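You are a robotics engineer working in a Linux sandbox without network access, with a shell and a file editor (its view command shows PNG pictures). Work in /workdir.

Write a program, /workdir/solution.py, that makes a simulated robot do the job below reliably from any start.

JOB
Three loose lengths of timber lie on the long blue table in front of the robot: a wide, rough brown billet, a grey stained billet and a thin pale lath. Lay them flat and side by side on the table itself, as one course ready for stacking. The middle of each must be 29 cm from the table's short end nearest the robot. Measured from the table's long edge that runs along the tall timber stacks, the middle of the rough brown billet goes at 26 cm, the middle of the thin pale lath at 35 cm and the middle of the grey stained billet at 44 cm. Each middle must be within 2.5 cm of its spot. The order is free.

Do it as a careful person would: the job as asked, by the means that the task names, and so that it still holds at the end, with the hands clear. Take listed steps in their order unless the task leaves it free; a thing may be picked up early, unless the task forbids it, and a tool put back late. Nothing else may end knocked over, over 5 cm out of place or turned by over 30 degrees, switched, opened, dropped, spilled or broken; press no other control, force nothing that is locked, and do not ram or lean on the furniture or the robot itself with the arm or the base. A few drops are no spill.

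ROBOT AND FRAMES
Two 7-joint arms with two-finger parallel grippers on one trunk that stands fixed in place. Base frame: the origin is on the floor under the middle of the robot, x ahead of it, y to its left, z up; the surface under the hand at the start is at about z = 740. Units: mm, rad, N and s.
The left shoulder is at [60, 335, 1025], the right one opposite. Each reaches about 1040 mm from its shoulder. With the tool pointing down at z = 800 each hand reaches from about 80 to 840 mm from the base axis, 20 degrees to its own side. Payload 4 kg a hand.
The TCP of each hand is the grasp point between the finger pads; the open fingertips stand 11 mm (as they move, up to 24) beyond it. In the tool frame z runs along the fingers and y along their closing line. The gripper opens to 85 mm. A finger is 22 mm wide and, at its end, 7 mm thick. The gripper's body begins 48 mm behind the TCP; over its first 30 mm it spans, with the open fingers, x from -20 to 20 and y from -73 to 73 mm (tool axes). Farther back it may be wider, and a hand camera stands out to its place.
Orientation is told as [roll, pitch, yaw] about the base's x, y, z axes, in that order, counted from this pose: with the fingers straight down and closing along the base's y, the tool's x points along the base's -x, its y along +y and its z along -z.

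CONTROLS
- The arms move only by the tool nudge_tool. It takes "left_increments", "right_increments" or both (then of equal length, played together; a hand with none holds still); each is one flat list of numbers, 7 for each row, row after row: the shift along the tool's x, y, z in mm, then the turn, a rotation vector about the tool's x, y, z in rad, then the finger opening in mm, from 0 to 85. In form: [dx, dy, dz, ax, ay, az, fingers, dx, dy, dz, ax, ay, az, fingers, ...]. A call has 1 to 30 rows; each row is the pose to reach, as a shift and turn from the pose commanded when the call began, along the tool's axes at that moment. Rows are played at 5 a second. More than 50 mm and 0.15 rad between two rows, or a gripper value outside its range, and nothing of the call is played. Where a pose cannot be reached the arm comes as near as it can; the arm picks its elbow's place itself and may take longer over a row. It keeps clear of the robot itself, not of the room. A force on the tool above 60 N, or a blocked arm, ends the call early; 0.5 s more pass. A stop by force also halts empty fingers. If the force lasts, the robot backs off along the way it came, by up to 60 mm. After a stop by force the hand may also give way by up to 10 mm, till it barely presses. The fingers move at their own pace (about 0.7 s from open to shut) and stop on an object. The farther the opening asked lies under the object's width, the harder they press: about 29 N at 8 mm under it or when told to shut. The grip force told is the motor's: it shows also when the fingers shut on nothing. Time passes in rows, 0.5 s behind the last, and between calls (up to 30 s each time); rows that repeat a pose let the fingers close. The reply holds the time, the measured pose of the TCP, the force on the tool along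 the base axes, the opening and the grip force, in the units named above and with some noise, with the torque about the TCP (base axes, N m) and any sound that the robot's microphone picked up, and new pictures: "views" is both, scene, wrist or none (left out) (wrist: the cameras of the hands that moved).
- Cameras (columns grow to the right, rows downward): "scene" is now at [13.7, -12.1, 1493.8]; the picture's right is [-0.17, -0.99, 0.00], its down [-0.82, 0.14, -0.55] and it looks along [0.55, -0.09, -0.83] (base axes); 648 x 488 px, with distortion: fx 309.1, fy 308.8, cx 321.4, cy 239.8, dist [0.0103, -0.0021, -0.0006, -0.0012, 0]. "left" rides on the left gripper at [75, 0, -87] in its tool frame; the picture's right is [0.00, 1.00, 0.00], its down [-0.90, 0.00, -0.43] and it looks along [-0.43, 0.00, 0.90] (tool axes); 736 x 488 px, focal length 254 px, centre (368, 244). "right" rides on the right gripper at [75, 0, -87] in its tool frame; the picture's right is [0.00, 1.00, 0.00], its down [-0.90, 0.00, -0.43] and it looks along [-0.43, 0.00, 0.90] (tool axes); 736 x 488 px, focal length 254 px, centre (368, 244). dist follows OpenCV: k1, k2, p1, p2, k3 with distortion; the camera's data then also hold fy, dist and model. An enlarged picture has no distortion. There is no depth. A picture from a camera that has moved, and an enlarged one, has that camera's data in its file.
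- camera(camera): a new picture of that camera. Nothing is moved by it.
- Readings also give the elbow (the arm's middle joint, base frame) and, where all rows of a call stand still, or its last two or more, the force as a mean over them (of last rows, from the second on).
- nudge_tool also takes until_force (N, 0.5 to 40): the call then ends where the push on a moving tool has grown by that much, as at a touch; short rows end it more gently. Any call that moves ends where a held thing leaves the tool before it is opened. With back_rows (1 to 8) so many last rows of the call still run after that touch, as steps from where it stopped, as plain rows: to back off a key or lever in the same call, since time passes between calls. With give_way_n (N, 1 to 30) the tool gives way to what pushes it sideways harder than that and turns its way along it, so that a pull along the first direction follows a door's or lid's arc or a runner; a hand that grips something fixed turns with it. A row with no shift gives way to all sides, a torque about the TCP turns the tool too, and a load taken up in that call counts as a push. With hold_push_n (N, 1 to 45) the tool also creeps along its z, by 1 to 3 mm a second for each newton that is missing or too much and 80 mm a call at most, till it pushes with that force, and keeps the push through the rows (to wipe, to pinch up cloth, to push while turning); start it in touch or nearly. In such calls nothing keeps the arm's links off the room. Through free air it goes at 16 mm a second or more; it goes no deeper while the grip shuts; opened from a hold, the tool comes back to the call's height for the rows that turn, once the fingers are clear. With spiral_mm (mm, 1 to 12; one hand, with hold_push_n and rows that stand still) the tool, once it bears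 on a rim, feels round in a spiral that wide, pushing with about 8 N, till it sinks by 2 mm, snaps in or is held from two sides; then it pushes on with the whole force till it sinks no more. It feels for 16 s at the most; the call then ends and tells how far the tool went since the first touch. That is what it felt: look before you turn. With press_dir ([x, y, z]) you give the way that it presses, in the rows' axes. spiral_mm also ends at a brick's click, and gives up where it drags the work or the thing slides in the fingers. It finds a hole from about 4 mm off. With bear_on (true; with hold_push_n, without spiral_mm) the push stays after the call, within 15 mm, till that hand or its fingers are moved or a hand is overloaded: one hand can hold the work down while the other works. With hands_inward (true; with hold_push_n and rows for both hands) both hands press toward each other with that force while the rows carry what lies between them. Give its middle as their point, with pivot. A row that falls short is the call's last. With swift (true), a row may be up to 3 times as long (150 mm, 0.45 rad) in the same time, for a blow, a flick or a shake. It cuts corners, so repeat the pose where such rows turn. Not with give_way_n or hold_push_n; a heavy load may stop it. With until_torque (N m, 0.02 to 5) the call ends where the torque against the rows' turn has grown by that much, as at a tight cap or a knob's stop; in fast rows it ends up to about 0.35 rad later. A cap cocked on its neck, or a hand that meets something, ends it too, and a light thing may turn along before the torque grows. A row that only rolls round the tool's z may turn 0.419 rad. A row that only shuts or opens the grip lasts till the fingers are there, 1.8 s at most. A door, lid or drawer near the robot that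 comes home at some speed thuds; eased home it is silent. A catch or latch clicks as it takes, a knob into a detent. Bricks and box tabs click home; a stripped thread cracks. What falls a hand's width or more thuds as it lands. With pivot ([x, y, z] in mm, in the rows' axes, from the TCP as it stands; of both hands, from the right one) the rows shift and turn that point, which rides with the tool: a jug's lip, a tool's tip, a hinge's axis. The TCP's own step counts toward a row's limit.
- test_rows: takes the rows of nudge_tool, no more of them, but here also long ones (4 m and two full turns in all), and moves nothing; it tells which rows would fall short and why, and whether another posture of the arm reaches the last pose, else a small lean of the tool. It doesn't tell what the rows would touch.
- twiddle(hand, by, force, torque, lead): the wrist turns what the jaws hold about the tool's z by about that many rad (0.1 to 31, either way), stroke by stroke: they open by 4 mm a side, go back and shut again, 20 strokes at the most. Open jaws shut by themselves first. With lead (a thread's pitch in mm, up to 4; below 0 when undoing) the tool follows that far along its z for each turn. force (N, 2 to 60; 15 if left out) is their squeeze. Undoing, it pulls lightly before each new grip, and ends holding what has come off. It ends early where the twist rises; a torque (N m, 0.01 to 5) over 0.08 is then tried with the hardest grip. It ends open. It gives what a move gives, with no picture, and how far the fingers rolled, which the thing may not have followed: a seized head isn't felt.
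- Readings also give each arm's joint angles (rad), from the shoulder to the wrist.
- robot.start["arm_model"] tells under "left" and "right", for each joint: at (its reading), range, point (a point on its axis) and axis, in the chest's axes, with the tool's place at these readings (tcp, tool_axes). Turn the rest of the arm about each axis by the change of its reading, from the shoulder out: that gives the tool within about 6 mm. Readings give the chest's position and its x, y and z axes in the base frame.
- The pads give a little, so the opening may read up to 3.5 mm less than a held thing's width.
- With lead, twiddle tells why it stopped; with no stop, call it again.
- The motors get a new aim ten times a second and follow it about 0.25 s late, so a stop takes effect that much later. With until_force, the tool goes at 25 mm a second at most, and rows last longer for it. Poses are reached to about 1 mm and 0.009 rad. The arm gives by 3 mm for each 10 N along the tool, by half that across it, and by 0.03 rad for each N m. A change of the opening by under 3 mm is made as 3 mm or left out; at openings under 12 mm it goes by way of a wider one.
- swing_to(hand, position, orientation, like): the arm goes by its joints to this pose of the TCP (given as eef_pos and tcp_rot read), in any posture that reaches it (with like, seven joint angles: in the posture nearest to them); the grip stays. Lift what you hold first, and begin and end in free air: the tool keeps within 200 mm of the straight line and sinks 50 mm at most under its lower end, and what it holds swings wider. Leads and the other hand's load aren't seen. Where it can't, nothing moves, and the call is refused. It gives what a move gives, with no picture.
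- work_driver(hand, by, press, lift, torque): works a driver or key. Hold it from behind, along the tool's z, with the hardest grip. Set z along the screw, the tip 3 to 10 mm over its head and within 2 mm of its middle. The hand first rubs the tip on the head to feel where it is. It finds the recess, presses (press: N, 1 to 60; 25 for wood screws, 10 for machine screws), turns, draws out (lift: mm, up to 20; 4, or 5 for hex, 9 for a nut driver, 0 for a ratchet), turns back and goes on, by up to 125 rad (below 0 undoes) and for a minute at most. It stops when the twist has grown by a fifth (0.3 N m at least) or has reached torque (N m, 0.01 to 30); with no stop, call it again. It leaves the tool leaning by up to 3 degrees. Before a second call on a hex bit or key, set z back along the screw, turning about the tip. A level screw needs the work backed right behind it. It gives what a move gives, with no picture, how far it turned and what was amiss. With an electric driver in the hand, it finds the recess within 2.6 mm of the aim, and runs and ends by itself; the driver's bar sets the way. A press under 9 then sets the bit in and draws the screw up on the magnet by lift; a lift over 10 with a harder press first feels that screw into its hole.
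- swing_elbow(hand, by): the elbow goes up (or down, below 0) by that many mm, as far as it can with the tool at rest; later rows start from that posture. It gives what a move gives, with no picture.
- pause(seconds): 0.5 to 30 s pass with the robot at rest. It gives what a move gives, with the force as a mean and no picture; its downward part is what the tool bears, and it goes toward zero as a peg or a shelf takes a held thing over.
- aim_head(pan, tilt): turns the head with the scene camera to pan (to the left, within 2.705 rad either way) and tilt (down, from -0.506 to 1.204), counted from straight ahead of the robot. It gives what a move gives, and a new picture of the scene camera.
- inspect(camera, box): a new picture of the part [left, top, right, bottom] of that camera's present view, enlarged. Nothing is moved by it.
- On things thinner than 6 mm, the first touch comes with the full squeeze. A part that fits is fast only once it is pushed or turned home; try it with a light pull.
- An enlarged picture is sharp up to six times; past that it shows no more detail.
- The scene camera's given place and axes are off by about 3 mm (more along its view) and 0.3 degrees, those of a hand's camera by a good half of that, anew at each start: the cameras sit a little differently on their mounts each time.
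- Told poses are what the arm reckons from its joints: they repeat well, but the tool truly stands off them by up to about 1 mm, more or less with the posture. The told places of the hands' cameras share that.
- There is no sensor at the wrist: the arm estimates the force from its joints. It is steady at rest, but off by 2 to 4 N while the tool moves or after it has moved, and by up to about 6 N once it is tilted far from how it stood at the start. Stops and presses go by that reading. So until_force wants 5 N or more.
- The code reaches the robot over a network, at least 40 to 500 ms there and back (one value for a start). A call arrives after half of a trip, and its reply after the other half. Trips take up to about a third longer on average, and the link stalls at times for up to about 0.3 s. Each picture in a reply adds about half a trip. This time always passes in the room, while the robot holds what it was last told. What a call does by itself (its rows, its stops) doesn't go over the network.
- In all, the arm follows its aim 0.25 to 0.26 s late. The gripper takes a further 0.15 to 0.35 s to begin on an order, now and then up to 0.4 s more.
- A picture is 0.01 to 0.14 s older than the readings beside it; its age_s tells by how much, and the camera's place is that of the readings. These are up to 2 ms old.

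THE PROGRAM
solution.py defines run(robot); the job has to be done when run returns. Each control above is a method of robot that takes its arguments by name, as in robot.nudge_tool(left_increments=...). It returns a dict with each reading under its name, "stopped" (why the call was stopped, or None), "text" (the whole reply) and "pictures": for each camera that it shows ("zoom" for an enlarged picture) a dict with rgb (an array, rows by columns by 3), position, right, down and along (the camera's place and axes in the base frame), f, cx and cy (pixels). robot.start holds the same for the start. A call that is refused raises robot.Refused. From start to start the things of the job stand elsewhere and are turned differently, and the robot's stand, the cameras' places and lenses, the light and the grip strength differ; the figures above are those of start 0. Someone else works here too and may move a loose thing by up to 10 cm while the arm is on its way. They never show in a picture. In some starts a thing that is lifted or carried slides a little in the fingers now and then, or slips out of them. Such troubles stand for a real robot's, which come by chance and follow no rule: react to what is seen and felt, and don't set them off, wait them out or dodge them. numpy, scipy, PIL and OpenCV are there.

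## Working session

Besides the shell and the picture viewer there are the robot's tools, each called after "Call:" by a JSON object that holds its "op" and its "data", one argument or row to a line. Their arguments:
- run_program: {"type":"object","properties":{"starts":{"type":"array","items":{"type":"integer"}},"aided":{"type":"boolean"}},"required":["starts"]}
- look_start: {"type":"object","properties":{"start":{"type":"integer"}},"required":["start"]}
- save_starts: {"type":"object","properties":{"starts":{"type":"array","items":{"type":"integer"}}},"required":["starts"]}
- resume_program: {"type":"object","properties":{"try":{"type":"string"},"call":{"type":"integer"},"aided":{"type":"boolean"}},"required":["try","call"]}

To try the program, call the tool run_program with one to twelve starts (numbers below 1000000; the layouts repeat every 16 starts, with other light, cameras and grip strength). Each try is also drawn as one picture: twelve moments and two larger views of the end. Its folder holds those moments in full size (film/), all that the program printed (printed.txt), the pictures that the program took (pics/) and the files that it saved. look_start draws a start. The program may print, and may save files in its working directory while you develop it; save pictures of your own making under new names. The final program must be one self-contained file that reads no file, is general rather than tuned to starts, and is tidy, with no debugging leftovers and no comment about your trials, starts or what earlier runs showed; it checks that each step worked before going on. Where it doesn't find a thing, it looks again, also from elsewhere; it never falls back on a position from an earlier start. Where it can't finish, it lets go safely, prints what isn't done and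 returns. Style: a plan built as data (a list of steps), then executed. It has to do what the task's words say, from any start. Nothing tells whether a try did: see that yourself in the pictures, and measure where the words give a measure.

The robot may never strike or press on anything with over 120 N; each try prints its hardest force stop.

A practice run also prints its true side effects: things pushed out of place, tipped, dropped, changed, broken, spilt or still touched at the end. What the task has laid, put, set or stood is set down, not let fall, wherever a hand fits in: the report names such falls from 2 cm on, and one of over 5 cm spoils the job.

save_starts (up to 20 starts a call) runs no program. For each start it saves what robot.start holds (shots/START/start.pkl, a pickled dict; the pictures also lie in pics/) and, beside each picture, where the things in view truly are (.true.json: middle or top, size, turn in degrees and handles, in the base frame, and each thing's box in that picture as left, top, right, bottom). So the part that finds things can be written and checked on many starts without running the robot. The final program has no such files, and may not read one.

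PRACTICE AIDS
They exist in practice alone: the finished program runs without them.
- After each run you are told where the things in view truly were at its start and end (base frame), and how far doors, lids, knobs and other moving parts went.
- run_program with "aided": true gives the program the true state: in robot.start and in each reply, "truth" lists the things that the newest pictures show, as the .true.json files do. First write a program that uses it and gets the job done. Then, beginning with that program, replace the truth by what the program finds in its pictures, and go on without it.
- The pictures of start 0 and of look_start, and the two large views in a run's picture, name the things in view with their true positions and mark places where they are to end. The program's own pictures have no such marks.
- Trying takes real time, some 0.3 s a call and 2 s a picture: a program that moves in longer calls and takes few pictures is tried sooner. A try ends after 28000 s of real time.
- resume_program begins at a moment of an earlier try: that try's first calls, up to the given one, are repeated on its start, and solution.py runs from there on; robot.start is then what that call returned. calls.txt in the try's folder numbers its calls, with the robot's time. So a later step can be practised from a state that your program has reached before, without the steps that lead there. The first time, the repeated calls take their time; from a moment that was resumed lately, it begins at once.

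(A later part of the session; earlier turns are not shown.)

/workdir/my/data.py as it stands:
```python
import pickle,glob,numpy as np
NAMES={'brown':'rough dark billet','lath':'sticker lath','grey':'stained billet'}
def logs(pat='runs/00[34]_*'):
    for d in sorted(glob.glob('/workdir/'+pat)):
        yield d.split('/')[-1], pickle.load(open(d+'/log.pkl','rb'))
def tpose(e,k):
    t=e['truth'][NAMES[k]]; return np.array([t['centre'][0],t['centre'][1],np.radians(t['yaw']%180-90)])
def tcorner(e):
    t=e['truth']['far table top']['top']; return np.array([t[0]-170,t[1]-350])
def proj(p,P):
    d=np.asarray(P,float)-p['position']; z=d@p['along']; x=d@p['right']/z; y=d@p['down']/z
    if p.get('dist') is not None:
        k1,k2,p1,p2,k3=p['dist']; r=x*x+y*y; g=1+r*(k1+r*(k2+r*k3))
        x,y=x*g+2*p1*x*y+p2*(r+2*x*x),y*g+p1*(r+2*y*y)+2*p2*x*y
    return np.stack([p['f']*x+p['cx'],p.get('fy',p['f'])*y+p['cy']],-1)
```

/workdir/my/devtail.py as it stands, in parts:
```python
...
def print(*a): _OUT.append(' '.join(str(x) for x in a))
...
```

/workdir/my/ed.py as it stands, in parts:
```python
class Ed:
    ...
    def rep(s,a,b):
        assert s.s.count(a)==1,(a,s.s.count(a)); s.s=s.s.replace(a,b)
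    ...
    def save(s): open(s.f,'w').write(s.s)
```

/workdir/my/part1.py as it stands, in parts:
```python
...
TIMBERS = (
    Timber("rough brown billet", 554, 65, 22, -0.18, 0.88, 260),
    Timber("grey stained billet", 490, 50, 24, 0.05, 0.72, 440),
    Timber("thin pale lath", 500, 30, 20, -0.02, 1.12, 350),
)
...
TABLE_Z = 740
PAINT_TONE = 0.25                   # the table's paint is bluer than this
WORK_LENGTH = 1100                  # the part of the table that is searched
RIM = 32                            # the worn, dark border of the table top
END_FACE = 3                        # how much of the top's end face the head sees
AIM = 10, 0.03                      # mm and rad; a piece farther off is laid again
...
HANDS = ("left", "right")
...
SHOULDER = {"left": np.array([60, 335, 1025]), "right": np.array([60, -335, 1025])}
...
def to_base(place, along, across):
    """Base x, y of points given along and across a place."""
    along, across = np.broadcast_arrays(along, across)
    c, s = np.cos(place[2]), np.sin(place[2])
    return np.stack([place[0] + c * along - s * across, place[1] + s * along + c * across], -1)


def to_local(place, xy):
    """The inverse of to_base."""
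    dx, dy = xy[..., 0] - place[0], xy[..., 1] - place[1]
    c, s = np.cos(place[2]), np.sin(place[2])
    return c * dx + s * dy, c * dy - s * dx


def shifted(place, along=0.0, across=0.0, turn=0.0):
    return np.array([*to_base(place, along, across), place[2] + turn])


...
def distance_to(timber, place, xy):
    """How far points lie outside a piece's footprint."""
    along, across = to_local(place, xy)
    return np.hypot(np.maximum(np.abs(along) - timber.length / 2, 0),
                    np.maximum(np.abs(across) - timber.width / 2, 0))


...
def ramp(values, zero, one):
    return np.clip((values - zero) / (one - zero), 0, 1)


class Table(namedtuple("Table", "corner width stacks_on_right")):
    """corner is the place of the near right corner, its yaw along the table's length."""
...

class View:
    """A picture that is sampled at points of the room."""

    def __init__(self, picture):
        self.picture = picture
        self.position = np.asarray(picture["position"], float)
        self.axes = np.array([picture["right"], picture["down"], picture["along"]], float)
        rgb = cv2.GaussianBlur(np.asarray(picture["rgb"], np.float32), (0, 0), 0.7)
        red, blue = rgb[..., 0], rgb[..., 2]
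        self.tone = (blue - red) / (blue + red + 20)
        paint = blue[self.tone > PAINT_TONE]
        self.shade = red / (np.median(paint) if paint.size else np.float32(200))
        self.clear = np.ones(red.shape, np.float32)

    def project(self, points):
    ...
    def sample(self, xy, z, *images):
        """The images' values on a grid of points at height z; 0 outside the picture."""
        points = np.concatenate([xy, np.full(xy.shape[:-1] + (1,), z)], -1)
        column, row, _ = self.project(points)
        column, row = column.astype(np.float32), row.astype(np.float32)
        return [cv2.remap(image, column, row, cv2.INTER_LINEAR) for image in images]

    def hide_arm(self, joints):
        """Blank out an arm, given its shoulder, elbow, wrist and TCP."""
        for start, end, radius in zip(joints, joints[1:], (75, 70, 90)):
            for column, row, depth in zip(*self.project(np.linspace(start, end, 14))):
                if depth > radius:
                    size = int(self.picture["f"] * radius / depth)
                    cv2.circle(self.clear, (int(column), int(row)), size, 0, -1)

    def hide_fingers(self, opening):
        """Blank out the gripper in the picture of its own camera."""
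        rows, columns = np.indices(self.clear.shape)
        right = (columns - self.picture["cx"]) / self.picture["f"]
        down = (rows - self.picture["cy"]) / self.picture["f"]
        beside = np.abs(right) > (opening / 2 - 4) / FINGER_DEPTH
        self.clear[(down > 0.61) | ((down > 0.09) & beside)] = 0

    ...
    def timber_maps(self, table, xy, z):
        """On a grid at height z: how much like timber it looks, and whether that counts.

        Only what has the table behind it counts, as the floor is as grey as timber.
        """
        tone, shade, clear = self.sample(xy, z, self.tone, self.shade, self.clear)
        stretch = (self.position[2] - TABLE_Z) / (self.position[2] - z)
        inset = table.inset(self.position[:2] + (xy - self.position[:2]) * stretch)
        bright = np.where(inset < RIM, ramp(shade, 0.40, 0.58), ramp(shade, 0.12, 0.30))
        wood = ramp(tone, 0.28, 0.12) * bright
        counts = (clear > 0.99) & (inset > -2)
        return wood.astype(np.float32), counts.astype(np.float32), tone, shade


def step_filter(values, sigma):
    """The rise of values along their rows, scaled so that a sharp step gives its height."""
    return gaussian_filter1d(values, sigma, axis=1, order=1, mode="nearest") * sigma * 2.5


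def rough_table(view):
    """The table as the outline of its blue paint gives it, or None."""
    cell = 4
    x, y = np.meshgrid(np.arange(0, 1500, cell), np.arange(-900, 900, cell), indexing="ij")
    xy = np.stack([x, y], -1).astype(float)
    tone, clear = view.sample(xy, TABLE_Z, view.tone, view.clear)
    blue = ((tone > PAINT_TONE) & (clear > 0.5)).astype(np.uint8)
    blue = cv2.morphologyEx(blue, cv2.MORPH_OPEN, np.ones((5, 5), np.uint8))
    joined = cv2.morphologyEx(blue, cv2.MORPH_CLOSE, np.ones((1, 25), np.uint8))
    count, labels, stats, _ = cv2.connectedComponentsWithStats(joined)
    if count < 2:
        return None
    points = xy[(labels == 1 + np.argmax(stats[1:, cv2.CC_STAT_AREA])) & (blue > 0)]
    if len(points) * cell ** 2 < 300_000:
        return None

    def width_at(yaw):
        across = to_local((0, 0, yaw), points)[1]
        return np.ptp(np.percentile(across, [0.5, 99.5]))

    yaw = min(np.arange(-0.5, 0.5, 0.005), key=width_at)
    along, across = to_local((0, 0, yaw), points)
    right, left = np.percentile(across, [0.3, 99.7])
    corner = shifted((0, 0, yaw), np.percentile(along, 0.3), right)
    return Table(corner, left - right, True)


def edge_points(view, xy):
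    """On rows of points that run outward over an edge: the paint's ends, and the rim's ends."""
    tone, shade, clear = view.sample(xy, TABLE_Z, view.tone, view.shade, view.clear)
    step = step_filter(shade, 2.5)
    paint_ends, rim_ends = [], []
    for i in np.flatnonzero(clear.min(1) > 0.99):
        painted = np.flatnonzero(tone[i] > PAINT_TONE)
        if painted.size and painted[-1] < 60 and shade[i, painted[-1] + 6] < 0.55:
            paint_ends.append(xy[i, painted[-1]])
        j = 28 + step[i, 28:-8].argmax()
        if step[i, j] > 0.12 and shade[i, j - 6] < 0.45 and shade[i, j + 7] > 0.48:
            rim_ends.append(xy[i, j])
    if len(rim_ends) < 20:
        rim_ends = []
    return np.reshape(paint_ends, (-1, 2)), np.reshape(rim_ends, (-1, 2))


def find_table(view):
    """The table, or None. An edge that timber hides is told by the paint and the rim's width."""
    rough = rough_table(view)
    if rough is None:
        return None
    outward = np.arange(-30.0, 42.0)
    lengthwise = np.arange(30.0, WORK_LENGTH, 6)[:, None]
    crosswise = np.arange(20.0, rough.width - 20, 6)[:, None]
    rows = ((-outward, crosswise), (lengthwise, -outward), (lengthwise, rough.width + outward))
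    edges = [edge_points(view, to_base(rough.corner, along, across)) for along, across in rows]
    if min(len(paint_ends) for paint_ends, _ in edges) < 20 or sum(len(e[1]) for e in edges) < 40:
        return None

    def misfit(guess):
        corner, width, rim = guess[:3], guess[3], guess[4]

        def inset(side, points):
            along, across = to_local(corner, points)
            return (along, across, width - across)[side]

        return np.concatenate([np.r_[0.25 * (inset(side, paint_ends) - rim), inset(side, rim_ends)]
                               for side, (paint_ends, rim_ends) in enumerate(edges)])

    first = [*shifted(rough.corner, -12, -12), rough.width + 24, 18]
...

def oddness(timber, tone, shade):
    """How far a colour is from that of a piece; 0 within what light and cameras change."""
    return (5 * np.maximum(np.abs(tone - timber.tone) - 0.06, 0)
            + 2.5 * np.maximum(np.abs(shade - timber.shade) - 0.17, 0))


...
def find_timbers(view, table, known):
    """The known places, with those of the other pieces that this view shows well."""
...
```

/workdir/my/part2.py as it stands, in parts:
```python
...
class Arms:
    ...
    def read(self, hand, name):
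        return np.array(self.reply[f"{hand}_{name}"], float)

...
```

```bash
cd /workdir && ls shots | wc -l; ls shots/2000 shots/2000/pics; cat shots/2000/pics/*scene.true.json | head -60; cat my/ev1.py my/ev3.py; nproc
```

```text
96
shots/2000:
pics
start.pkl

shots/2000/pics:
000_left.json
000_left.png
000_left.true.json
000_right.json
000_right.png
000_right.true.json
000_scene.json
000_scene.png
000_scene.true.json
{"time_s": 0.0, "things": [{"name": "rough dark billet", "centre": [566.0, -313.0, 751.0], "size": [65.0, 554.0, 22.0], "yaw": 90.0, "tilt": 0, "foot_top_z": [740.0, 762.0], "box": [355, 198, 420, 329]}, {"name": "far table top", "top": [420.0, -80.0, 740.0], "size": [640.0, 300.0], "yaw": 90.0}, {"name": "sticker lath", "centre": [559.0, 114.0, 750.0], "size": [30.0, 500.0, 20.0], "yaw": 90.0, "tilt": 0, "foot_top_z": [740.0, 760.0], "box": [255, 214, 266, 343]}, {"name": "stained billet", "centre": [490.0, 229.0, 752.0], "size": [50.0, 490.0, 24.0], "yaw": 90.0, "tilt": 0, "foot_top_z": [740.0, 764.0], "box": [205, 230, 237, 374]}]}import sys,time
from data import *
exec(open('/workdir/my/part1.py').read())
K=dict(zip(('brown','grey','lath'),TIMBERS))
np.set_printoptions(precision=1,suppress=True,linewidth=200)
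R=[]
for n,L in logs():
    e=[e for e in L if e['tag']=='head'][0]; z=[e for e in L if e['tag']=='survey'][0]
    for nm,p in (('scene',e['pictures']['scene']),('zoom',z['pictures']['zoom']))[:int(sys.argv[1])]:
        v=View(p); t0=time.time(); T=find_table(v)
        if T is None: print(n,'no table'); continue
        P=find_timbers(v,T,{}); ce=T.corner[:2]-tcorner(e)
        s=f'{n[-7:]} {nm} tab {ce} yaw {np.degrees(T.corner[2]):.2f} w {T.width:.0f} {T.stacks_on_right}'
        for k,t in K.items():
            if t not in P: s+=f' {k} MISSING'; continue
            a,c=to_local(T.corner,P[t][:2]); tr=tpose(e,k)[:2]-tcorner(e); d=np.array([a,c])-tr
            s+=f' | {k} {d} {np.degrees(P[t][2]-T.corner[2]):.1f}'; R.append(d)
        print(s,f'{time.time()-t0:.1f}s')
R=np.array(R); print(R.mean(0),R.std(0),np.abs(R).max(0))
import sys,collections
from data import *
exec(open('/workdir/my/part1.py').read())
K=dict(zip(('brown','grey','lath'),TIMBERS))
np.set_printoptions(precision=1,suppress=True,linewidth=200)
def axis(p):
    rgb=np.asarray(p['rgb'],np.float32); dark=ramp(rgb.max(2),100,60)[270:350]
    cx=int(p['cx']); left=dark[:,cx-150:cx-20][:,::-1]
    sh=np.arange(-20,21); c=np.array([np.abs(left-dark[:,cx+20+s:cx+150+s]).mean() for s in sh]); i=int(np.clip(c.argmin(),1,39))
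    sub=(c[i-1]-c[i+1])/(2*(max(c[i-1],c[i+1])-c[i]))
    return (sh[i]+sub)/2, c[i]
A=[]
for n,L in logs():
    e=[e for e in L if e['tag']=='head'][0]; T=find_table(View(e['pictures']['scene'])); s=n[-7:]; hi={}
    for e in L:
        if e['tag'] not in('high','low'): continue
        rd=e['read']; h=[c for c in e['pictures'] if c!='scene'][0]; p=e['pictures'][h]
        k=min(K,key=lambda k:abs(tpose(e,k)[1]-rd[h+'_eef_pos'][1])); t=K[k]; tr=tpose(e,k)
        if e['tag']=='high': hi[k]=axis(p); continue
        v=View(p); v.hide_fingers(rd[h+'_opening']); f=fit_timber(v,T,t,tr+[0,4,.01]); a=hi[k]
        A.append([f[1]-tr[1],a[0]]); s+=f' | {k} {f[1]-tr[1]:.1f} ax {a[0]:.1f} ({a[1]:.2f})'
        if k=='lath':
            g=tpose(e,'grey'); f2=fit_across(v,T,K['grey'],g+[0,-4,0],10,np.linspace(-.02,.02,21)); s+=f' gap {g[1]-tr[1]-40:.0f} err {f2[1]-f[1]-g[1]+tr[1]:.1f}'
    print(s)
A=np.array(A); co=np.polyfit(A[:,1],A[:,0],1); print(co*100,A[:,0].std(),(A[:,0]-np.polyval(co,A[:,1])).std())
2
```

```bash
cd /workdir/my && cat >> data.py <<'E'
import json,os
def shots():
    for d in sorted(glob.glob('/workdir/shots/*'),key=lambda d:int(d.split('/')[-1])):
        s=pickle.load(open(d+'/start.pkl','rb')); tr={}
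        for c in ('scene','left','right'):
            for t in json.load(open(d+f'/pics/000_{c}.true.json'))['things']: tr[t['name']]=t
        s['truth']=tr
        yield int(d.split('/')[-1]),s
E
cat > col3.py <<'E'
from data import *
exec(open('/workdir/my/part1.py').read())
K=dict(zip(('brown','grey','lath'),TIMBERS))
np.set_printoptions(precision=2,suppress=True,linewidth=220)
rows=[]
for n,s in shots():
    p=s['pictures']['scene']; v=View(p); c=tcorner(s); rgb=np.asarray(p['rgb'],np.float32)
    for h in HANDS:
        tcp=np.array(s[h+'_eef_pos']); v.hide_arm([SHOULDER[h],np.array(s[h+'_elbow']),tcp+[0,0,310],tcp])
    ch=[np.ascontiguousarray(rgb[...,i]) for i in range(3)]
    def med(xy,z,extra=None):
        *cc,cl=v.sample(xy,z,*ch,v.clear); m=cl>0.99
        if extra is not None: m&=extra
        return np.array([np.median(x[m]) if m.any() else np.nan for x in cc])
    xy=to_base((*c,0),np.arange(50,700,10.)[:,None],np.arange(50,630,10.))
    free=np.all([distance_to(K[k],tpose(s,k),xy)>25 for k in K],0)
    paint=med(xy,740,free)
    floor=med(to_base((*c,0),np.arange(0,600,10.)[:,None],np.arange(760,1000,10.)),740)
    W=[med(to_base(tpose(s,k),np.linspace(-.45,.45,50)[:,None]*t.length,np.linspace(-.2,.2,5)*t.width),740+t.height) for k,t in K.items()]
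    rows.append([paint,floor,*W]); 
R=np.array(rows); np.save('col_scene.npy',R)
tone=(R[...,2]-R[...,0])/(R[...,2]+R[...,0]+20)
names='paint floor brown grey lath'.split()
for i,nm in enumerate(names): print(nm,'tone',np.nanpercentile(tone[:,i],[0,5,50,95,100]),'rgb',np.nanmedian(R[:,i],0),'R',np.nanpercentile(R[:,i,0],[0,5,50,95,100]),'B',np.nanpercentile(R[:,i,2],[0,5,50,95,100]))
for ref in (0,1):
  print('ref',names[ref])
  for i,nm in enumerate(names): print('  ',nm,'dtone',np.nanpercentile(tone[:,i]-tone[:,ref],[0,5,50,95,100]),'R/refB',np.nanpercentile(R[:,i,0]/R[:,ref,2],[0,5,50,95,100]),'B/refB',np.nanpercentile(R[:,i,2]/R[:,ref,2],[0,5,50,95,100]),'R/refR',np.nanpercentile(R[:,i,0]/R[:,ref,0],[0,5,50,95,100]))
ids=[n for n,s in shots()]
o=np.argsort(tone[:,1]); print([ (ids[i],round(float(tone[i,1]),2)) for i in [*o[:6],*o[-6:]]])
o=np.argsort(R[:,1].sum(1)); print([ (ids[i],int(R[i,1].mean())) for i in [*o[:6],*o[-6:]]])
E
python3 col3.py
```

```text
paint tone [0.38 0.39 0.45 0.5  0.51] rgb [ 71.99 136.78 208.33] R [ 51.97  58.35  71.99  88.87 100.21] B [167.58 182.3  208.33 239.61 250.32]
floor tone [0.01 0.04 0.09 0.12 0.16] rgb [146.28 153.72 174.77] R [110.85 123.51 146.28 175.02 191.36] B [139.89 150.51 174.77 209.56 219.7 ]
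brown tone [-0.27 -0.23 -0.19 -0.16 -0.1 ] rgb [161.59 125.78 106.75] R [112.28 136.15 161.59 192.11 205.12] B [ 78.12  85.45 106.75 130.14 142.5 ]
grey tone [-0.01  0.02  0.06  0.09  0.14] rgb [143.26 145.64 160.88] R [104.96 118.48 143.26 168.89 187.4 ] B [127.61 136.32 160.88 194.07 206.  ]
lath tone [-0.09 -0.04 -0.01  0.02  0.07] rgb [223.98 212.63 216.13] R [170.69 195.02 223.98 251.41 254.42] B [175.56 192.22 216.13 251.05 254.4 ]
ref paint
   paint dtone [0. 0. 0. 0. 0.] R/refB [0.28 0.3  0.35 0.42 0.43] B/refB [1. 1. 1. 1. 1.] R/refR [1. 1. 1. 1. 1.]
   floor dtone [-0.41 -0.4  -0.36 -0.33 -0.33] R/refB [0.62 0.65 0.71 0.79 0.87] B/refB [0.8  0.81 0.85 0.89 0.92] R/refR [1.81 1.86 2.04 2.24 2.3 ]
   brown dtone [-0.71 -0.69 -0.64 -0.59 -0.55] R/refB [0.66 0.7  0.78 0.87 0.93] B/refB [0.45 0.46 0.51 0.57 0.6 ] R/refR [1.86 2.   2.24 2.46 2.66]
   grey dtone [-0.44 -0.43 -0.39 -0.35 -0.35] R/refB [0.59 0.62 0.68 0.77 0.84] B/refB [0.71 0.73 0.78 0.83 0.86] R/refR [1.75 1.8  1.97 2.17 2.28]
   lath dtone [-0.52 -0.5  -0.46 -0.41 -0.39] R/refB [0.9  0.99 1.07 1.16 1.3 ] B/refB [1.   1.01 1.05 1.1  1.12] R/refR [2.52 2.69 3.06 3.57 3.71]
ref floor
   paint dtone [0.33 0.33 0.36 0.4  0.41] R/refB [0.33 0.36 0.41 0.47 0.51] B/refB [1.08 1.12 1.18 1.23 1.25] R/refR [0.43 0.45 0.49 0.54 0.55]
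   floor dtone [0. 0. 0. 0. 0.] R/refB [0.71 0.78 0.83 0.92 0.97] B/refB [1. 1. 1. 1. 1.] R/refR [1. 1. 1. 1. 1.]
   brown dtone [-0.31 -0.29 -0.27 -0.24 -0.22] R/refB [0.76 0.83 0.92 1.01 1.09] B/refB [0.54 0.56 0.61 0.66 0.69] R/refR [0.98 1.03 1.09 1.16 1.25]
   grey dtone [-0.04 -0.03 -0.03 -0.02 -0.01] R/refB [0.68 0.74 0.81 0.89 0.94] B/refB [0.87 0.88 0.92 0.96 0.98] R/refR [0.92 0.93 0.97 1.01 1.03]
   lath dtone [-0.12 -0.11 -0.1  -0.07 -0.05] R/refB [1.03 1.16 1.26 1.39 1.61] B/refB [1.16 1.17 1.24 1.32 1.33] R/refR [1.33 1.38 1.51 1.63 1.71]
[(11, 0.01), (2048, 0.01), (2064, 0.02), (2019, 0.03), (5, 0.04), (2037, 0.04), (2003, 0.12), (2074, 0.12), (2025, 0.12), (2014, 0.12), (2067, 0.12), (1009, 0.16)]
[(2003, 124), (2067, 127), (13, 128), (2034, 129), (7, 133), (9, 134), (2015, 189), (2039, 190), (2008, 194), (2030, 194), (2019, 195), (2053, 201)]
```

```bash
cd /workdir/my && cat > col4.py <<'E'
from data import *
exec(open('/workdir/my/part1.py').read())
K=dict(zip(('brown','grey','lath'),TIMBERS))
np.set_printoptions(precision=2,suppress=True,linewidth=220)
def grey_of(rgb):
    px=cv2.resize(np.asarray(rgb,np.float32),None,fx=.25,fy=.25,interpolation=cv2.INTER_AREA).reshape(-1,3)
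    px=px[(px.min(1)>60)&(px.max(1)<250)]
    tone=(px[:,2]-px[:,0])/(px[:,2]+px[:,0])
    h,e=np.histogram(tone,np.arange(-0.05,0.251,0.01)); m=e[gaussian_filter1d(h*1.,2).argmax()]+.005
    sel=np.abs(tone-m)<0.03
    return np.median(px[sel],0),sel.sum()
if __name__=='__main__':
  for cam in ('scene','left','right'):
    rows=[];ids=[];cnt=[]
    for n,s in shots():
        p=s['pictures'][cam]; v=View(p); c=tcorner(s); rgb=np.asarray(p['rgb'],np.float32)
        if cam=='scene':
          for h in HANDS:
            tcp=np.array(s[h+'_eef_pos']); v.hide_arm([SHOULDER[h],np.array(s[h+'_elbow']),tcp+[0,0,310],tcp])
        else: v.hide_fingers(85)
        ch=[np.ascontiguousarray(rgb[...,i]) for i in range(3)]
        def med(xy,z,extra=None):
            *cc,cl=v.sample(xy,z,*ch,v.clear); m=cl>0.99
            if extra is not None: m&=extra
            return np.array([np.median(x[m]) if m.sum()>30 else np.nan for x in cc])
        xy=to_base((*c,0),np.arange(50,700,10.)[:,None],np.arange(50,630,10.))
        free=np.all([distance_to(K[k],tpose(s,k),xy)>25 for k in K],0)
        paint=med(xy,740,free)
        g,k=grey_of(rgb); cnt.append(k)
        W=[med(to_base(tpose(s,k),np.linspace(-.45,.45,50)[:,None]*t.length,np.linspace(-.2,.2,5)*t.width),740+t.height) for k,t in K.items()]
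        rows.append([paint,g,*W]); ids.append(n)
    R=np.array(rows); names='paint ref brown grey lath'.split()
    N=R/R[:,1:2]
    tone=(R[...,2]-R[...,0])/(R[...,2]+R[...,0]+20); nt=(N[...,2]-N[...,0])/(N[...,2]+N[...,0]+.13)
    q=[0,5,50,95,100]
    print(cam,'refcount',np.percentile(cnt,q),'refR',np.percentile(R[:,1,0],q))
    for i,nm in enumerate(names): print('  ',nm,'tone',np.nanpercentile(tone[:,i],q),'ntone',np.nanpercentile(nt[:,i],q),'nR',np.nanpercentile(N[:,i,0],q),'nB',np.nanpercentile(N[:,i,2],q))
E
python3 col4.py; cat > col5.py <<'E'
from col4 import *
for n,L in logs('runs/006_start100[1-49]'):
    print(n)
    for cam in('scene','left','right'):
        print(' ',cam,[ (e['tag'][:4],grey_of(e['pictures'][cam]['rgb'])[0].round().astype(int).tolist()) for e in L if cam in e['pictures']][:7])
E
python3 col5.py
```

```text
scene refcount [5350.   6010.25 7237.   8695.   9377.  ] refR [109.62 124.16 147.89 173.77 189.75]
   paint tone [0.38 0.39 0.45 0.5  0.51] ntone [0.33 0.35 0.38 0.42 0.44] nR [0.4  0.44 0.49 0.54 0.58] nB [1.1  1.12 1.18 1.25 1.26]
   ref tone [0.01 0.04 0.08 0.11 0.16] ntone [0. 0. 0. 0. 0.] nR [1. 1. 1. 1. 1.] nB [1. 1. 1. 1. 1.]
   brown tone [-0.27 -0.23 -0.19 -0.16 -0.1 ] ntone [-0.3  -0.29 -0.27 -0.23 -0.21] nR [0.99 1.02 1.09 1.17 1.27] nB [0.54 0.55 0.61 0.67 0.74]
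   grey tone [-0.01  0.02  0.06  0.09  0.14] ntone [-0.04 -0.03 -0.02 -0.01 -0.  ] nR [0.9  0.91 0.97 1.02 1.05] nB [0.85 0.87 0.92 0.98 1.02]
   lath tone [-0.09 -0.04 -0.01  0.02  0.07] ntone [-0.12 -0.11 -0.09 -0.07 -0.05] nR [1.3  1.4  1.5  1.62 1.68] nB [1.17 1.18 1.23 1.32 1.35]
left refcount [1455.   6514.5  7470.5  8410.25 8753.  ] refR [114.81 123.42 146.72 173.77 200.69]
   paint tone [0.4  0.44 0.48 0.51 0.55] ntone [0.31 0.37 0.41 0.44 0.45] nR [0.38 0.4  0.44 0.49 0.55] nB [1.03 1.08 1.14 1.19 1.25]
   ref tone [0.04 0.05 0.08 0.12 0.15] ntone [0. 0. 0. 0. 0.] nR [1. 1. 1. 1. 1.] nB [1. 1. 1. 1. 1.]
   brown tone [-0.22 -0.21 -0.18 -0.15 -0.12] ntone [-0.29 -0.28 -0.26 -0.23 -0.22] nR [1.03 1.05 1.12 1.28 1.41] nB [0.56 0.59 0.65 0.72 0.81]
   grey tone [0.01 0.02 0.06 0.09 0.11] ntone [-0.04 -0.04 -0.03 -0.02 -0.01] nR [0.88 0.92 0.96 0.98 1.11] nB [0.83 0.86 0.9  0.94 1.04]
   lath tone [-0.06 -0.05 -0.01  0.02  0.04] ntone [-0.15 -0.12 -0.1  -0.08 -0.08] nR [1.27 1.39 1.5  1.62 1.65] nB [1.08 1.15 1.21 1.28 1.31]
right refcount [2503.   2793.   3704.   4789.25 5718.  ] refR [ 82.38  90.09 113.38 143.05 182.  ]
   paint tone [0.29 0.37 0.41 0.45 0.47] ntone [0.27 0.34 0.39 0.43 0.45] nR [0.5  0.61 0.74 0.82 0.89] nB [1.22 1.38 1.75 1.95 2.09]
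   ref tone [-0.04 -0.03  0.03  0.08  0.1 ] ntone [0. 0. 0. 0. 0.] nR [1. 1. 1. 1. 1.] nB [1. 1. 1. 1. 1.]
   brown tone [-0.23 -0.22 -0.17 -0.13 -0.08] ntone [-0.26 -0.24 -0.2  -0.17 -0.13] nR [1.09 1.35 1.59 1.77 1.88] nB [0.62 0.86 1.03 1.14 1.17]
   grey tone [-0.    0.02  0.05  0.08  0.08] ntone [-0.02 -0.01  0.01  0.03  0.04] nR [1.11 1.2  1.49 1.69 1.72] nB [1.07 1.17 1.52 1.76 1.81]
   lath tone [-0.07 -0.04 -0.    0.02  0.05] ntone [-0.1  -0.08 -0.04 -0.01  0.01] nR [1.4  1.62 2.03 2.34 2.46] nB [1.3  1.42 1.88 2.12 2.34]
006_start1001
  scene [('surv', [157, 164, 185]), ('line', [158, 165, 186]), ('surv', [155, 162, 184]), ('line', [155, 162, 183]), ('surv', [155, 162, 184]), ('line', [154, 161, 182]), ('surv', [155, 162, 183])]
  left [('appr', [162, 170, 194]), ('line', [175, 184, 207]), ('appr', [158, 167, 192]), ('line', [166, 176, 202])]
  right [('appr', [118, 115, 128]), ('line', [110, 106, 117])]
006_start1002
  scene [('surv', [146, 158, 179]), ('line', [148, 160, 180]), ('surv', [145, 157, 178]), ('line', [147, 159, 180]), ('surv', [145, 157, 178]), ('line', [146, 159, 179]), ('surv', [144, 157, 177])]
  left [('appr', [141, 150, 172]), ('line', [141, 150, 171]), ('appr', [134, 143, 164]), ('line', [137, 147, 169])]
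  right [('appr', [102, 99, 108]), ('line', [101, 98, 107])]
006_start1003
  scene [('surv', [148, 156, 176]), ('line', [152, 160, 180]), ('surv', [147, 155, 175]), ('line', [148, 155, 172]), ('surv', [147, 155, 175]), ('line', [148, 155, 172]), ('surv', [146, 155, 175])]
  left [('appr', [134, 146, 166]), ('line', [151, 164, 186]), ('appr', [138, 151, 173]), ('line', [135, 147, 169])]
  right [('appr', [113, 114, 127]), ('line', [119, 120, 133])]
006_start1004
  scene [('surv', [178, 183, 198]), ('line', [180, 184, 199]), ('surv', [177, 182, 197]), ('line', [178, 182, 197]), ('surv', [177, 182, 197]), ('line', [176, 182, 196]), ('surv', [177, 182, 197])]
  left [('appr', [174, 177, 188]), ('line', [169, 170, 180]), ('appr', [159, 161, 172]), ('line', [159, 161, 172])]
  right [('appr', [132, 128, 136]), ('line', [139, 136, 144])]
006_start1009
  scene [('surv', [140, 162, 198]), ('surv', [139, 161, 197]), ('surv', [137, 159, 195]), ('surv', [139, 161, 198]), ('line', [141, 163, 199]), ('surv', [139, 161, 198]), ('surv', [140, 161, 197])]
  left [('surv', [168, 180, 203]), ('surv', [174, 186, 210]), ('surv', [174, 186, 209]), ('surv', [173, 185, 208]), ('surv', [171, 182, 205])]
  right [('appr', [105, 105, 120]), ('line', [112, 112, 130]), ('appr', [102, 102, 117]), ('line', [104, 104, 120]), ('appr', [107, 106, 123]), ('line', [94, 94, 109]), ('appr', [117, 117, 134])]
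```

```bash
cd /workdir/my && cp part1.py part1_v1.py && cp part2.py part2_v1.py && cat ed.py && python3 - <<'E'
from ed import Ed
e=Ed('part1.py')
e.rep('''        rgb = cv2.GaussianBlur(np.asarray(picture["rgb"], np.float32), (0, 0), 0.7)
        red, blue = rgb[..., 0], rgb[..., 2]
        self.tone = (blue - red) / (blue + red + 20)
        paint = blue[self.tone > PAINT_TONE]
        self.shade = red / (np.median(paint) if paint.size else np.float32(200))
        self.clear = np.ones(red.shape, np.float32)
''','''        rgb = cv2.GaussianBlur(np.asarray(picture["rgb"], np.float32), (0, 0), 0.7)
        red, _, blue = np.moveaxis(rgb / floor_colour(rgb), -1, 0)
        self.tone = (blue - red) / (blue + red + 0.13)
        self.paint = np.float32((self.tone > PAINT_TONE) & (blue > 0.55))
        self.shade = red / (np.median(blue[self.paint > 0]) if self.paint.any() else np.float32(1))
        self.clear = np.ones(red.shape, np.float32)
''')
e.rep('''class View:
''','''def floor_colour(rgb):
    """The commonest grey of a picture, which tells its brightness and its colour cast."""
    pixels = rgb[::4, ::4].reshape(-1, 3)
    pixels = pixels[pixels.min(1) >= 0.5 * np.median(pixels)] + 1
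    tones = (pixels[:, 2] - pixels[:, 0]) / (pixels[:, 2] + pixels[:, 0])
    counts, bins = np.histogram(tones, np.arange(-0.06, 0.27, 0.01))
    commonest = bins[gaussian_filter1d(counts.astype(float), 2, mode="constant").argmax()] + 0.005
    off = np.abs(tones - commonest)
    return np.median(pixels[off <= max(0.03, off.min())], 0)


class View:
''')
e.rep('''        bright = np.where(inset < RIM, ramp(shade, 0.40, 0.58), ramp(shade, 0.12, 0.30))
        wood = ramp(tone, 0.28, 0.12) * bright''','''        bright = np.where(inset < RIM, ramp(shade, 0.46, 0.66), ramp(shade, 0.14, 0.34))
        wood = ramp(tone, 0.21, 0.05) * bright''')
i=e.s.index('def rough_table'); j=e.s.index('def edge_points')
e.s=e.s[:i]+'''def rough_corner(view):
    """The table's corner by the band of its width that holds the most paint, or None."""
    cell = 5
    x, y = np.meshgrid(np.arange(0, 1500, cell), np.arange(-900, 900, cell), indexing="ij")
    xy = np.stack([x, y], -1).astype(float)
    points = xy[view.sample(xy, TABLE_Z, view.paint * view.clear)[0] > 0.5]
    if len(points) * cell ** 2 < 300_000:
        return None
    bins = np.arange(-1800.0, 1800, cell) + cell / 2
    painted = TABLE_WIDTH - 2 * WORN

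    def fullest_band(yaw):
        counts = np.histogram(to_local((0, 0, yaw), points)[1], bins)[0]
        sums = np.convolve(counts, np.ones(painted // cell), "valid")
        return sums.max(), yaw, bins[sums.argmax()]

    _, yaw, right = max(map(fullest_band, np.arange(-0.6, 0.6, 0.006)))
    along, across = to_local((0, 0, yaw), points)
    counts = np.histogram(along[(across > right) & (across < right + painted)], bins)[0]
    end = bins[step_filter(counts[None].astype(float), 4).argmax()]
    return shifted((0, 0, yaw), end - WORN, right - WORN)


'''+e.s[j:]
i=e.s.index('def edge_points'); j=e.s.index('def oddness')
e.s=e.s[:i]+'''def edge_points(view, xy):
    """On rows of points that run outward over an edge: the paint's ends, and the rim's ends."""
    paint, shade, clear = view.sample(xy, TABLE_Z, view.paint, view.shade, view.clear)
    step = step_filter(shade, 2.5)
    paint_ends, rim_ends = [], []
    for i in np.flatnonzero(clear.min(1) > 0.99):
        painted = np.flatnonzero(paint[i] > 0.5)
        if painted.size and painted[-1] < 60 and shade[i, painted[-1] + 6] < 0.62:
            paint_ends.append(xy[i, painted[-1]])
        j = 28 + step[i, 28:-8].argmax()
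        if step[i, j] > 0.14 and shade[i, j - 6] < 0.52 and shade[i, j + 7] > 0.55:
            rim_ends.append(xy[i, j])
    if len(rim_ends) < 20:
        rim_ends = []
    return np.reshape(paint_ends, (-1, 2)), np.reshape(rim_ends, (-1, 2))


def find_table(view):
    """The table, or None. An edge that timber hides is told by the paint and the rim's width."""
    rough = rough_corner(view)
    if rough is None:
        return None
    outward = np.arange(-45.0, 30.0)
    lengthwise = np.arange(40.0, WORK_LENGTH, 6)[:, None]
    crosswise = np.arange(30.0, TABLE_WIDTH - 30, 6)[:, None]
    rows = ((-outward, crosswise), (lengthwise, -outward), (lengthwise, TABLE_WIDTH + outward))
    edges = [edge_points(view, to_base(rough, along, across)) for along, across in rows]
    if min(len(paint_ends) for paint_ends, _ in edges) < 20 or sum(len(e[1]) for e in edges) < 40:
        return None

    def misfit(guess):
        corner, width, rim = guess[:3], guess[3], guess[4]

        def inset(side, points):
            along, across = to_local(corner, points)
            return (along, across, width - across)[side]

        return np.concatenate([np.r_[0.25 * (inset(side, paint_ends) - rim), inset(side, rim_ends)]
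                               for side, (paint_ends, rim_ends) in enumerate(edges)])

    fit = least_squares(misfit, [*rough, TABLE_WIDTH, WORN], loss="soft_l1", f_scale=1.5,
                        x_scale=[1, 1, 1e-3, 1, 1])
    corner, width = shifted(fit.x[:3], along=END_FACE), fit.x[3]
    if abs(width - TABLE_WIDTH) > 15 or np.median(np.abs(fit.fun)) > 2.5:
        return None

    def timber_share(across):
        xy = to_base(corner, lengthwise + 500, across)
        return (view.sample(xy, TABLE_Z, view.tone)[0] < -0.1).mean()

    beyond = np.arange(50.0, 500.0, 10)
    return Table(corner, width, timber_share(-beyond) >= timber_share(width + beyond))


'''+e.s[j:]
e.rep('''PAINT_TONE = 0.25  ''','''TABLE_WIDTH = 681
PAINT_TONE = 0.18  ''')
e.rep('''RIM = 32                            # the worn, dark border of the table top
''','''WORN, RIM = 15, 32                  # the top's dark, worn border: its usual and its greatest width
''')
e.rep('''554, 65, 22, -0.18, 0.88''','''554, 65, 22, -0.26, 0.98''')
e.rep('''490, 50, 24, 0.05, 0.72''','''490, 50, 24, -0.02, 0.83''')
e.rep('''500, 30, 20, -0.02, 1.12''','''500, 30, 20, -0.09, 1.28''')
e.save()
E
cat > ev4.py <<'E'
# survey accuracy on all first surveys of runs and on all saved starts
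import sys,time
from data import *
exec(open('/workdir/my/part1.py').read())
K=dict(zip(('brown','grey','lath'),TIMBERS))
np.set_printoptions(precision=1,suppress=True,linewidth=200)
SH=dict(shots()); LAY={n%16:s for n,s in SH.items()}
def arms(v,rd):
    for h in HANDS:
        tcp=np.array(rd[h+'_eef_pos']); v.hide_arm([SHOULDER[h],np.array(rd[h+'_elbow']),tcp+[0,0,310],tcp])
def firsts():
    for n,L in logs('runs/00[3-9]_*'):
        e=[e for e in L if 'scene' in e['pictures'] and e['tag'] in('head','survey')][0]
        yield n,e['pictures']['scene'],e['read'],LAY[int(n.split('start')[1])%16]
def starts():
    for n,s in SH.items(): yield str(n),s['pictures']['scene'],s,s
def spoil(p,rng,k):
    rgb=np.asarray(p['rgb'],np.float32)
    g=np.exp(rng.normal(0,0.05*k,3)+rng.normal(0,0.12*k)); rgb=255*(np.clip(rgb*g,0,255)/255)**np.exp(rng.normal(0,.08*k))
    rgb=cv2.GaussianBlur(rgb,(0,0),0.3+abs(rng.normal(0,.5*k)))+rng.normal(0,abs(rng.normal(0,4*k)),rgb.shape)
    return dict(p,rgb=np.clip(rgb,0,255).astype(np.uint8))
if __name__=='__main__':
  src=firsts if sys.argv[1]=='f' else starts; k=float(sys.argv[2]); rng=np.random.default_rng(int(sys.argv[3]) if len(sys.argv)>3 else 0)
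  R={k:[] for k in K}; TT=[]; C={k:[] for k in K}
  for n,p,rd,tr in src():
    if k: p=spoil(p,rng,k)
    v=View(p); arms(v,rd); t0=time.time(); T=find_table(v)
    if T is None: print(n,'no table',floor_colour(np.float32(p['rgb']))); continue
    P=find_timbers(v,T,{}); ce=T.corner[:2]-tcorner(tr); TT.append([*ce,np.degrees(T.corner[2]),T.width])
    s=f'{n} tab {ce} yaw {np.degrees(T.corner[2]):.2f} w {T.width:.0f} {T.stacks_on_right}'; bad=not T.stacks_on_right
    for q,t in K.items():
        if t not in P: s+=f' {q} MISSING'; bad=True; continue
        a,c=to_local(T.corner,P[t][:2]); d=np.array([a,c])-(tpose(tr,q)[:2]-tcorner(tr))+[0,5]
        s+=f' | {q} {d} {np.degrees(P[t][2]-T.corner[2]):.1f}'; R[q].append(d); bad|=np.abs(d).max()>9
        wood,counts,tone,shade=v.timber_maps(T,to_base(P[t],np.arange(-t.length/2+8,t.length/2-8,4)[:,None],np.linspace(-.5,.5,9)*(t.width-14)),740+t.height)
        C[q].append([np.median(tone[counts>0]),np.median(shade[counts>0]),wood[counts>0].mean()])
    if bad: print(s,f'{time.time()-t0:.1f}s')
  TT=np.array(TT); print('table',len(TT),TT.mean(0),TT.std(0),TT.min(0),TT.max(0))
  for q in K:
    r=np.array(R[q]); c=np.array(C[q])*100; print(q,len(r),r.mean(0),r.std(0),np.abs(r).max(0),'colour',np.median(c,0),c.min(0),c.max(0))
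E
(python3 ev4.py f 0 > o1.txt &  python3 ev4.py s 0 > o2.txt; wait); cat o1.txt o2.txt
```

```text
class Ed:
    def __init__(s,f): s.f=f; s.s=open(f).read()
    def rep(s,a,b):
        assert s.s.count(a)==1,(a,s.s.count(a)); s.s=s.s.replace(a,b)
    def between(s,a,b,new):
        i=s.s.index(a); j=s.s.index(b,i); s.s=s.s[:i]+new+s.s[j:]
    def save(s): open(s.f,'w').write(s.s)
003_start1 tab [-3.2  6.6] yaw -0.04 w 674 True | brown [-4.  -1.2] 0.0 | grey [ -9.  -10.2] -0.3 | lath [-5.  -6.2] 0.0 1.1s
003_start3 tab [-2.  -3.4] yaw -0.22 w 694 True | brown [10.   5.9] -0.4 | grey [4.  4.8] 0.3 | lath [6.  9.3] 0.0 1.1s
003_start5 tab [-2.7  3.7] yaw 0.01 w 684 True | brown [ 4.  11.6] -0.1 | grey [ 7.  -0.9] 0.0 | lath [2.  1.1] 0.0 1.0s
004_start14 tab [0.1 3.9] yaw -0.05 w 686 True | brown [ 9.  -0.5] -0.2 | grey [ 1. -1.] 0.0 | lath [4. 3.] 0.0 1.1s
004_start15 tab [1.4 6.7] yaw -0.13 w 677 True | brown [8.  0.5] -0.2 | grey [-5.  -9.5] 0.0 | lath [ 1. -5.] 0.1 1.0s
004_start18 tab [-1.  2.] yaw -0.01 w 688 True | brown [11.   1.1] -0.1 | grey [6.  1.1] 0.3 | lath [8.  3.6] 0.0 1.0s
004_start6 tab [-4.4  0.4] yaw -0.15 w 694 True | brown [10.   6.5] -0.3 | grey [9. 5.] 0.0 | lath [7. 9.] 0.1 1.0s
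005_start5 tab [-2.3  3.9] yaw 0.01 w 684 True | brown [ 3.  11.5] -0.1 | grey [ 5.  -1.5] -0.2 | lath [2. 1.] 0.0 1.1s
006_start1009 tab [-1.7 10.5] yaw -0.18 w 676 True | brown [-2.  -2.2] -0.1 | grey [-4.  -9.7] -0.3 | lath [-2.  -6.2] 0.0 1.2s
table 33 [ -2.1   4.7  -0.1 682.9] [3.3 4.1 0.2 4.6] [ -8.4  -3.6  -0.4 673.6] [  4.7  16.9   0.3 694.1]
brown 33 [5.1 0.6] [3.7 3.6] [11.  11.6] colour [-26.3  97.1 100. ] [-29.2  88.8  99.7] [-21.6 103.8 100. ]
grey 33 [ 2.3 -3.9] [4.8 3.8] [ 9.  10.2] colour [-2.9 82.  99.9] [-3.8 75.  99. ] [ -1.7  86.  100. ]
lath 33 [ 2.3 -0.5] [2.6 3.8] [8.  9.3] colour [ -9.5 128.  100. ] [-10.8 119.7 100. ] [ -6.8 134.2 100. ]
0 no table [168. 176. 196.]
1 no table [135.  147.  170.5]
2 tab [-6.8  3.8] yaw -0.02 w 680 True | brown [-145.    -0.3] -0.2 | grey [ 5.  -5.8] 0.0 | lath [ 1.  -1.8] -0.2 1.1s
3 no table [152. 159. 178.]
4 no table [131. 138. 154.]
5 no table [147. 145. 159.]
6 no table [158. 167. 194.]
7 no table [131. 140. 157.]
8 no table [151. 160. 183.]
9 no table [127. 130. 153.]
10 tab [0.9 4.4] yaw 0.06 w 684 True | brown [-95.   -0.8] -0.2 | grey [ 9.  -3.9] -0.6 | lath [ 3.  -0.3] -0.1 1.0s
11 no table [178. 174. 183.]
12 no table [171. 178. 195.]
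13 no table [121. 123. 138.]
14 no table [143. 150. 170.]
15 no table [143. 154. 175.]
1009 no table [146. 168. 203.]
2000 no table [149. 162. 186.]
2001 no table [169. 179. 200.]
2002 tab [0.4 8.2] yaw 0.26 w 679 True | brown [-180.    -0.9] -0.4 | grey [ 8.  -8.4] -0.3 | lath [ 0.  -3.3] -0.3 1.0s
2003 no table [110. 118. 141.]
2005 no table [141. 145. 169.]
2006 tab [1.3 1.3] yaw -0.03 w 688 True brown MISSING | grey [ 5.  -1.1] 0.0 | lath [4.  3.9] 0.0 1.0s
2009 no table [144. 152. 173.]
2010 no table [153. 159. 174.]
2011 no table [152. 157. 171.]
2012 no table [129. 135. 152.]
2013 tab [-8.6 -3.2] yaw -0.59 w 680 True | brown [-161.    -0.6] -0.2 | grey [-6.  -5.1] 0.0 | lath [-2.  -1.1] 0.0 0.9s
2014 no table [142. 155. 182.]
2015 no table [168. 184. 210.]
2016 no table [150. 157. 176.]
2017 no table [148. 153. 179.]
2018 tab [-7.  -0.8] yaw 0.15 w 682 True | brown [-205.     1.5] -0.4 | grey [ 5. -4.] 0.0 | lath [2.  0.5] -0.3 1.0s
2019 no table [193. 191. 206.]
2021 no table [155. 169. 193.]
2022 tab [-1.8  1.9] yaw -0.20 w 687 True | brown [8.  5.6] -0.2 grey MISSING | lath [4.  3.6] 0.0 1.0s
2023 no table [159. 167. 192.]
2025 no table [140. 150. 176.]
2026 no table [144. 149. 169.]
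2028 no table [152. 157. 176.]
2029 no table [153. 155. 171.]
2030 tab [-1.1  5.4] yaw -0.11 w 677 True | brown [ 6.  -1.4] 0.3 | grey [-4.  -9.4] 0.0 | lath [ 1.  -4.4] 0.0 1.0s
2031 no table [137. 145. 163.]
2033 no table [163. 174. 202.]
2034 tab [3.7 6.1] yaw 0.14 w 680 True | brown [-165.    -1.1] -0.2 | grey [ 6.  -7.1] 0.0 | lath [ 0.  -2.6] -0.1 0.9s
2035 no table [160. 171. 197.]
2036 no table [150. 157. 179.]
2037 no table [175. 177. 191.]
2038 no table [155. 159. 179.]
2039 no table [170. 182. 211.]
2040 tab [ 2.3 -2.2] yaw 0.06 w 683 True | brown [ 9.  -1.4] -0.3 | grey [ 4.  -4.3] 0.0 | lath [ 3.  -0.3] 0.0 0.9s
2042 no table [155. 161. 181.]
2043 no table [146. 155. 182.]
2044 no table [165. 171. 185.]
2045 tab [ 1.8 -5.5] yaw 0.11 w 685 True | brown [-116.     6.4] -1.0 | grey [3.  3.5] -0.3 | lath [6.  6.4] -0.6 0.9s
2046 no table [139. 149. 170.]
2047 no table [147. 150. 167.]
2048 no table [151. 142. 156.]
2049 no table [133. 141. 158.]
2050 tab [-5.8  5.6] yaw -0.25 w 677 True | brown [ 5.  -1.3] 0.2 | grey [ 5.  -9.3] 0.0 | lath [-1.  -3.8] 0.0 1.0s
2051 no table [166. 177. 207.]
2052 tab [0.9 8.9] yaw -0.44 w 679 True | brown [ 9.  -1.8] 0.1 grey MISSING | lath [ 3.  -3.8] 0.3 1.0s
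2053 no table [189. 194. 220.]
2054 no table [133. 140. 163.]
2055 no table [147. 149. 167.]
2056 tab [-2.2 12. ] yaw -0.24 w 676 True | brown [ 8.  -2.8] -0.1 | grey [  2.  -11.3] 0.3 | lath [ 2.  -6.8] 0.1 1.0s
2058 no table [155. 160. 179.]
2059 no table [175. 179. 209.]
2060 no table [142. 150. 173.]
2061 tab [-3.1  9.7] yaw -0.13 w 677 True | brown [-141.   -2.] -0.2 | grey [-5.  -8.5] 0.0 | lath [-1.  -4.5] 0.0 1.1s
2062 no table [133. 137. 155.]
2063 no table [143. 150. 171.]
2064 no table [162. 154. 168.]
2065 no table [155. 160. 178.]
2066 tab [0.7 0.9] yaw 0.21 w 677 True | brown [-130.    -0.2] -0.3 | grey [  6.  -10.2] -0.3 | lath [-3.  -4.2] -0.3 1.1s
2067 no table [124. 132. 156.]
2068 no table [126. 134. 155.]
2069 no table [163. 175. 197.]
2070 no table [144.  151.  175.5]
2071 no table [141. 150. 171.]
2072 no table [155. 167. 184.]
2073 no table [136. 144. 164.]
2076 no table [166. 175. 199.]
2077 tab [-3.8 15.3] yaw 0.20 w 678 True | brown [-131.    -2.9] -0.4 | grey [-4.  -7.9] 0.0 | lath [-1.  -3.4] -0.1 1.1s
2078 no table [140. 150. 178.]
table 28 [ -1.4   4.2  -0.  681.3] [4.  4.5 0.2 3.2] [ -9.   -5.5  -0.6 676.5] [  7.   15.3   0.3 687.8]
brown 27 [-50.3  -0.4] [76.4  2. ] [205.    6.4] colour [-26.   93.5 100. ] [-27.7  86.9  99.8] [-21.1 101.8 100. ]
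grey 26 [ 3.7 -5.5] [4.5 3.3] [ 9.  11.3] colour [-2.4 80.5 99.9] [-3.3 75.2 99.4] [ -0.8  84.8 100. ]
lath 28 [ 2.1 -1.6] [2.2 2.9] [6.  6.8] colour [ -9.1 127.1 100. ] [-10.9 117.8 100. ] [ -6.4 131.9 100. ]
```

```bash
cd /workdir/my && sed 's#my/part1.py#my/part1_v1.py#; s/,floor_colour(np.float32(p\[.rgb.\]))//' ev4.py > ev4old.py && (python3 ev4old.py f 0 > o1.txt & python3 ev4.py f 1 1 > o2.txt; wait); cut -c1-170 o1.txt | tail -5; cut -c1-170 o2.txt
```

```text
006_start1009 no table
table 32 [ -2.2   4.5  -0.1 682.9] [3.3 4.1 0.2 4.3] [ -8.4  -3.7  -0.4 673.7] [  4.6  16.7   0.3 693.2]
brown 32 [5.2 0.7] [3.5 3.6] [10.  11.7] colour [-19.   83.6 100. ] [-24.   72.   99.6] [-12.8 100.  100. ]
grey 32 [ 2.2 -3.8] [4.7 3.7] [10.  10.1] colour [ 5.  69.  99.9] [-1.2 63.6 99. ] [  8.5  84.7 100. ]
lath 32 [ 2.5 -0.3] [2.4 3.7] [7.  9.6] colour [ -1.5 110.5 100. ] [ -5.9 101.5 100. ] [  1.  124.1 100. ]
003_start1 tab [-3.2  6.7] yaw -0.04 w 674 True | brown [-5.  -1.6] 0.1 | grey [-10.  -10.6] -0.3 | lath [-5.  -6.6] -0.1 1.1s
003_start3 tab [-2.  -3.3] yaw -0.22 w 694 True | brown [10.   5.9] -0.4 | grey [4.  4.8] 0.3 | lath [6.  9.3] 0.0 1.1s
003_start5 tab [-2.4  3.6] yaw 0.01 w 684 True | brown [ 4.  12.1] 0.0 | grey [ 6.  -1.4] -0.2 | lath [2.  1.1] 0.0 1.1s
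004_start15 tab [1.3 6.4] yaw -0.13 w 677 True | brown [4.  0.7] -0.2 | grey [-6.  -9.3] 0.0 | lath [ 1.  -4.8] 0.1 1.0s
004_start18 tab [-0.9  2. ] yaw 0.00 w 688 True | brown [11.   1.7] -0.1 | grey [6.  1.2] 0.3 | lath [7.  3.2] 0.0 1.0s
004_start6 tab [-4.4  0.4] yaw -0.14 w 695 True | brown [10.   6.9] -0.2 | grey [9.  4.9] 0.2 | lath [8.  9.4] 0.1 0.9s
005_start5 tab [-2.4  4. ] yaw 0.01 w 684 True | brown [ 3. 11.] 0.0 | grey [ 4.  -1.5] -0.2 | lath [2. 1.] 0.0 0.8s
006_start1009 tab [-1.9 10.8] yaw -0.21 w 676 True | brown [-1.  -2.1] 0.0 | grey [ -4.  -11.6] -0.2 | lath [-1.  -6.1] 0.0 0.9s
table 33 [ -2.1   4.6  -0.1 683.1] [3.3 4.1 0.1 4.7] [ -8.5  -3.5  -0.4 673.8] [  4.9  16.6   0.3 694.7]
brown 33 [5.1 0.9] [3.7 3.7] [11.  12.1] colour [-26.   96.6 100. ] [-31.7  87.7  99.7] [-20.5 103.5 100. ]
grey 33 [ 1.9 -4. ] [4.8 4. ] [10.  11.6] colour [-2.8 80.7 99.9] [-4.  73.3 99. ] [ -1.4  86.3 100. ]
lath 33 [ 2.5 -0.5] [2.5 3.8] [8.  9.4] colour [ -9.  125.8 100. ] [-10.7 112.2 100. ] [ -2.8 136.  100. ]
```

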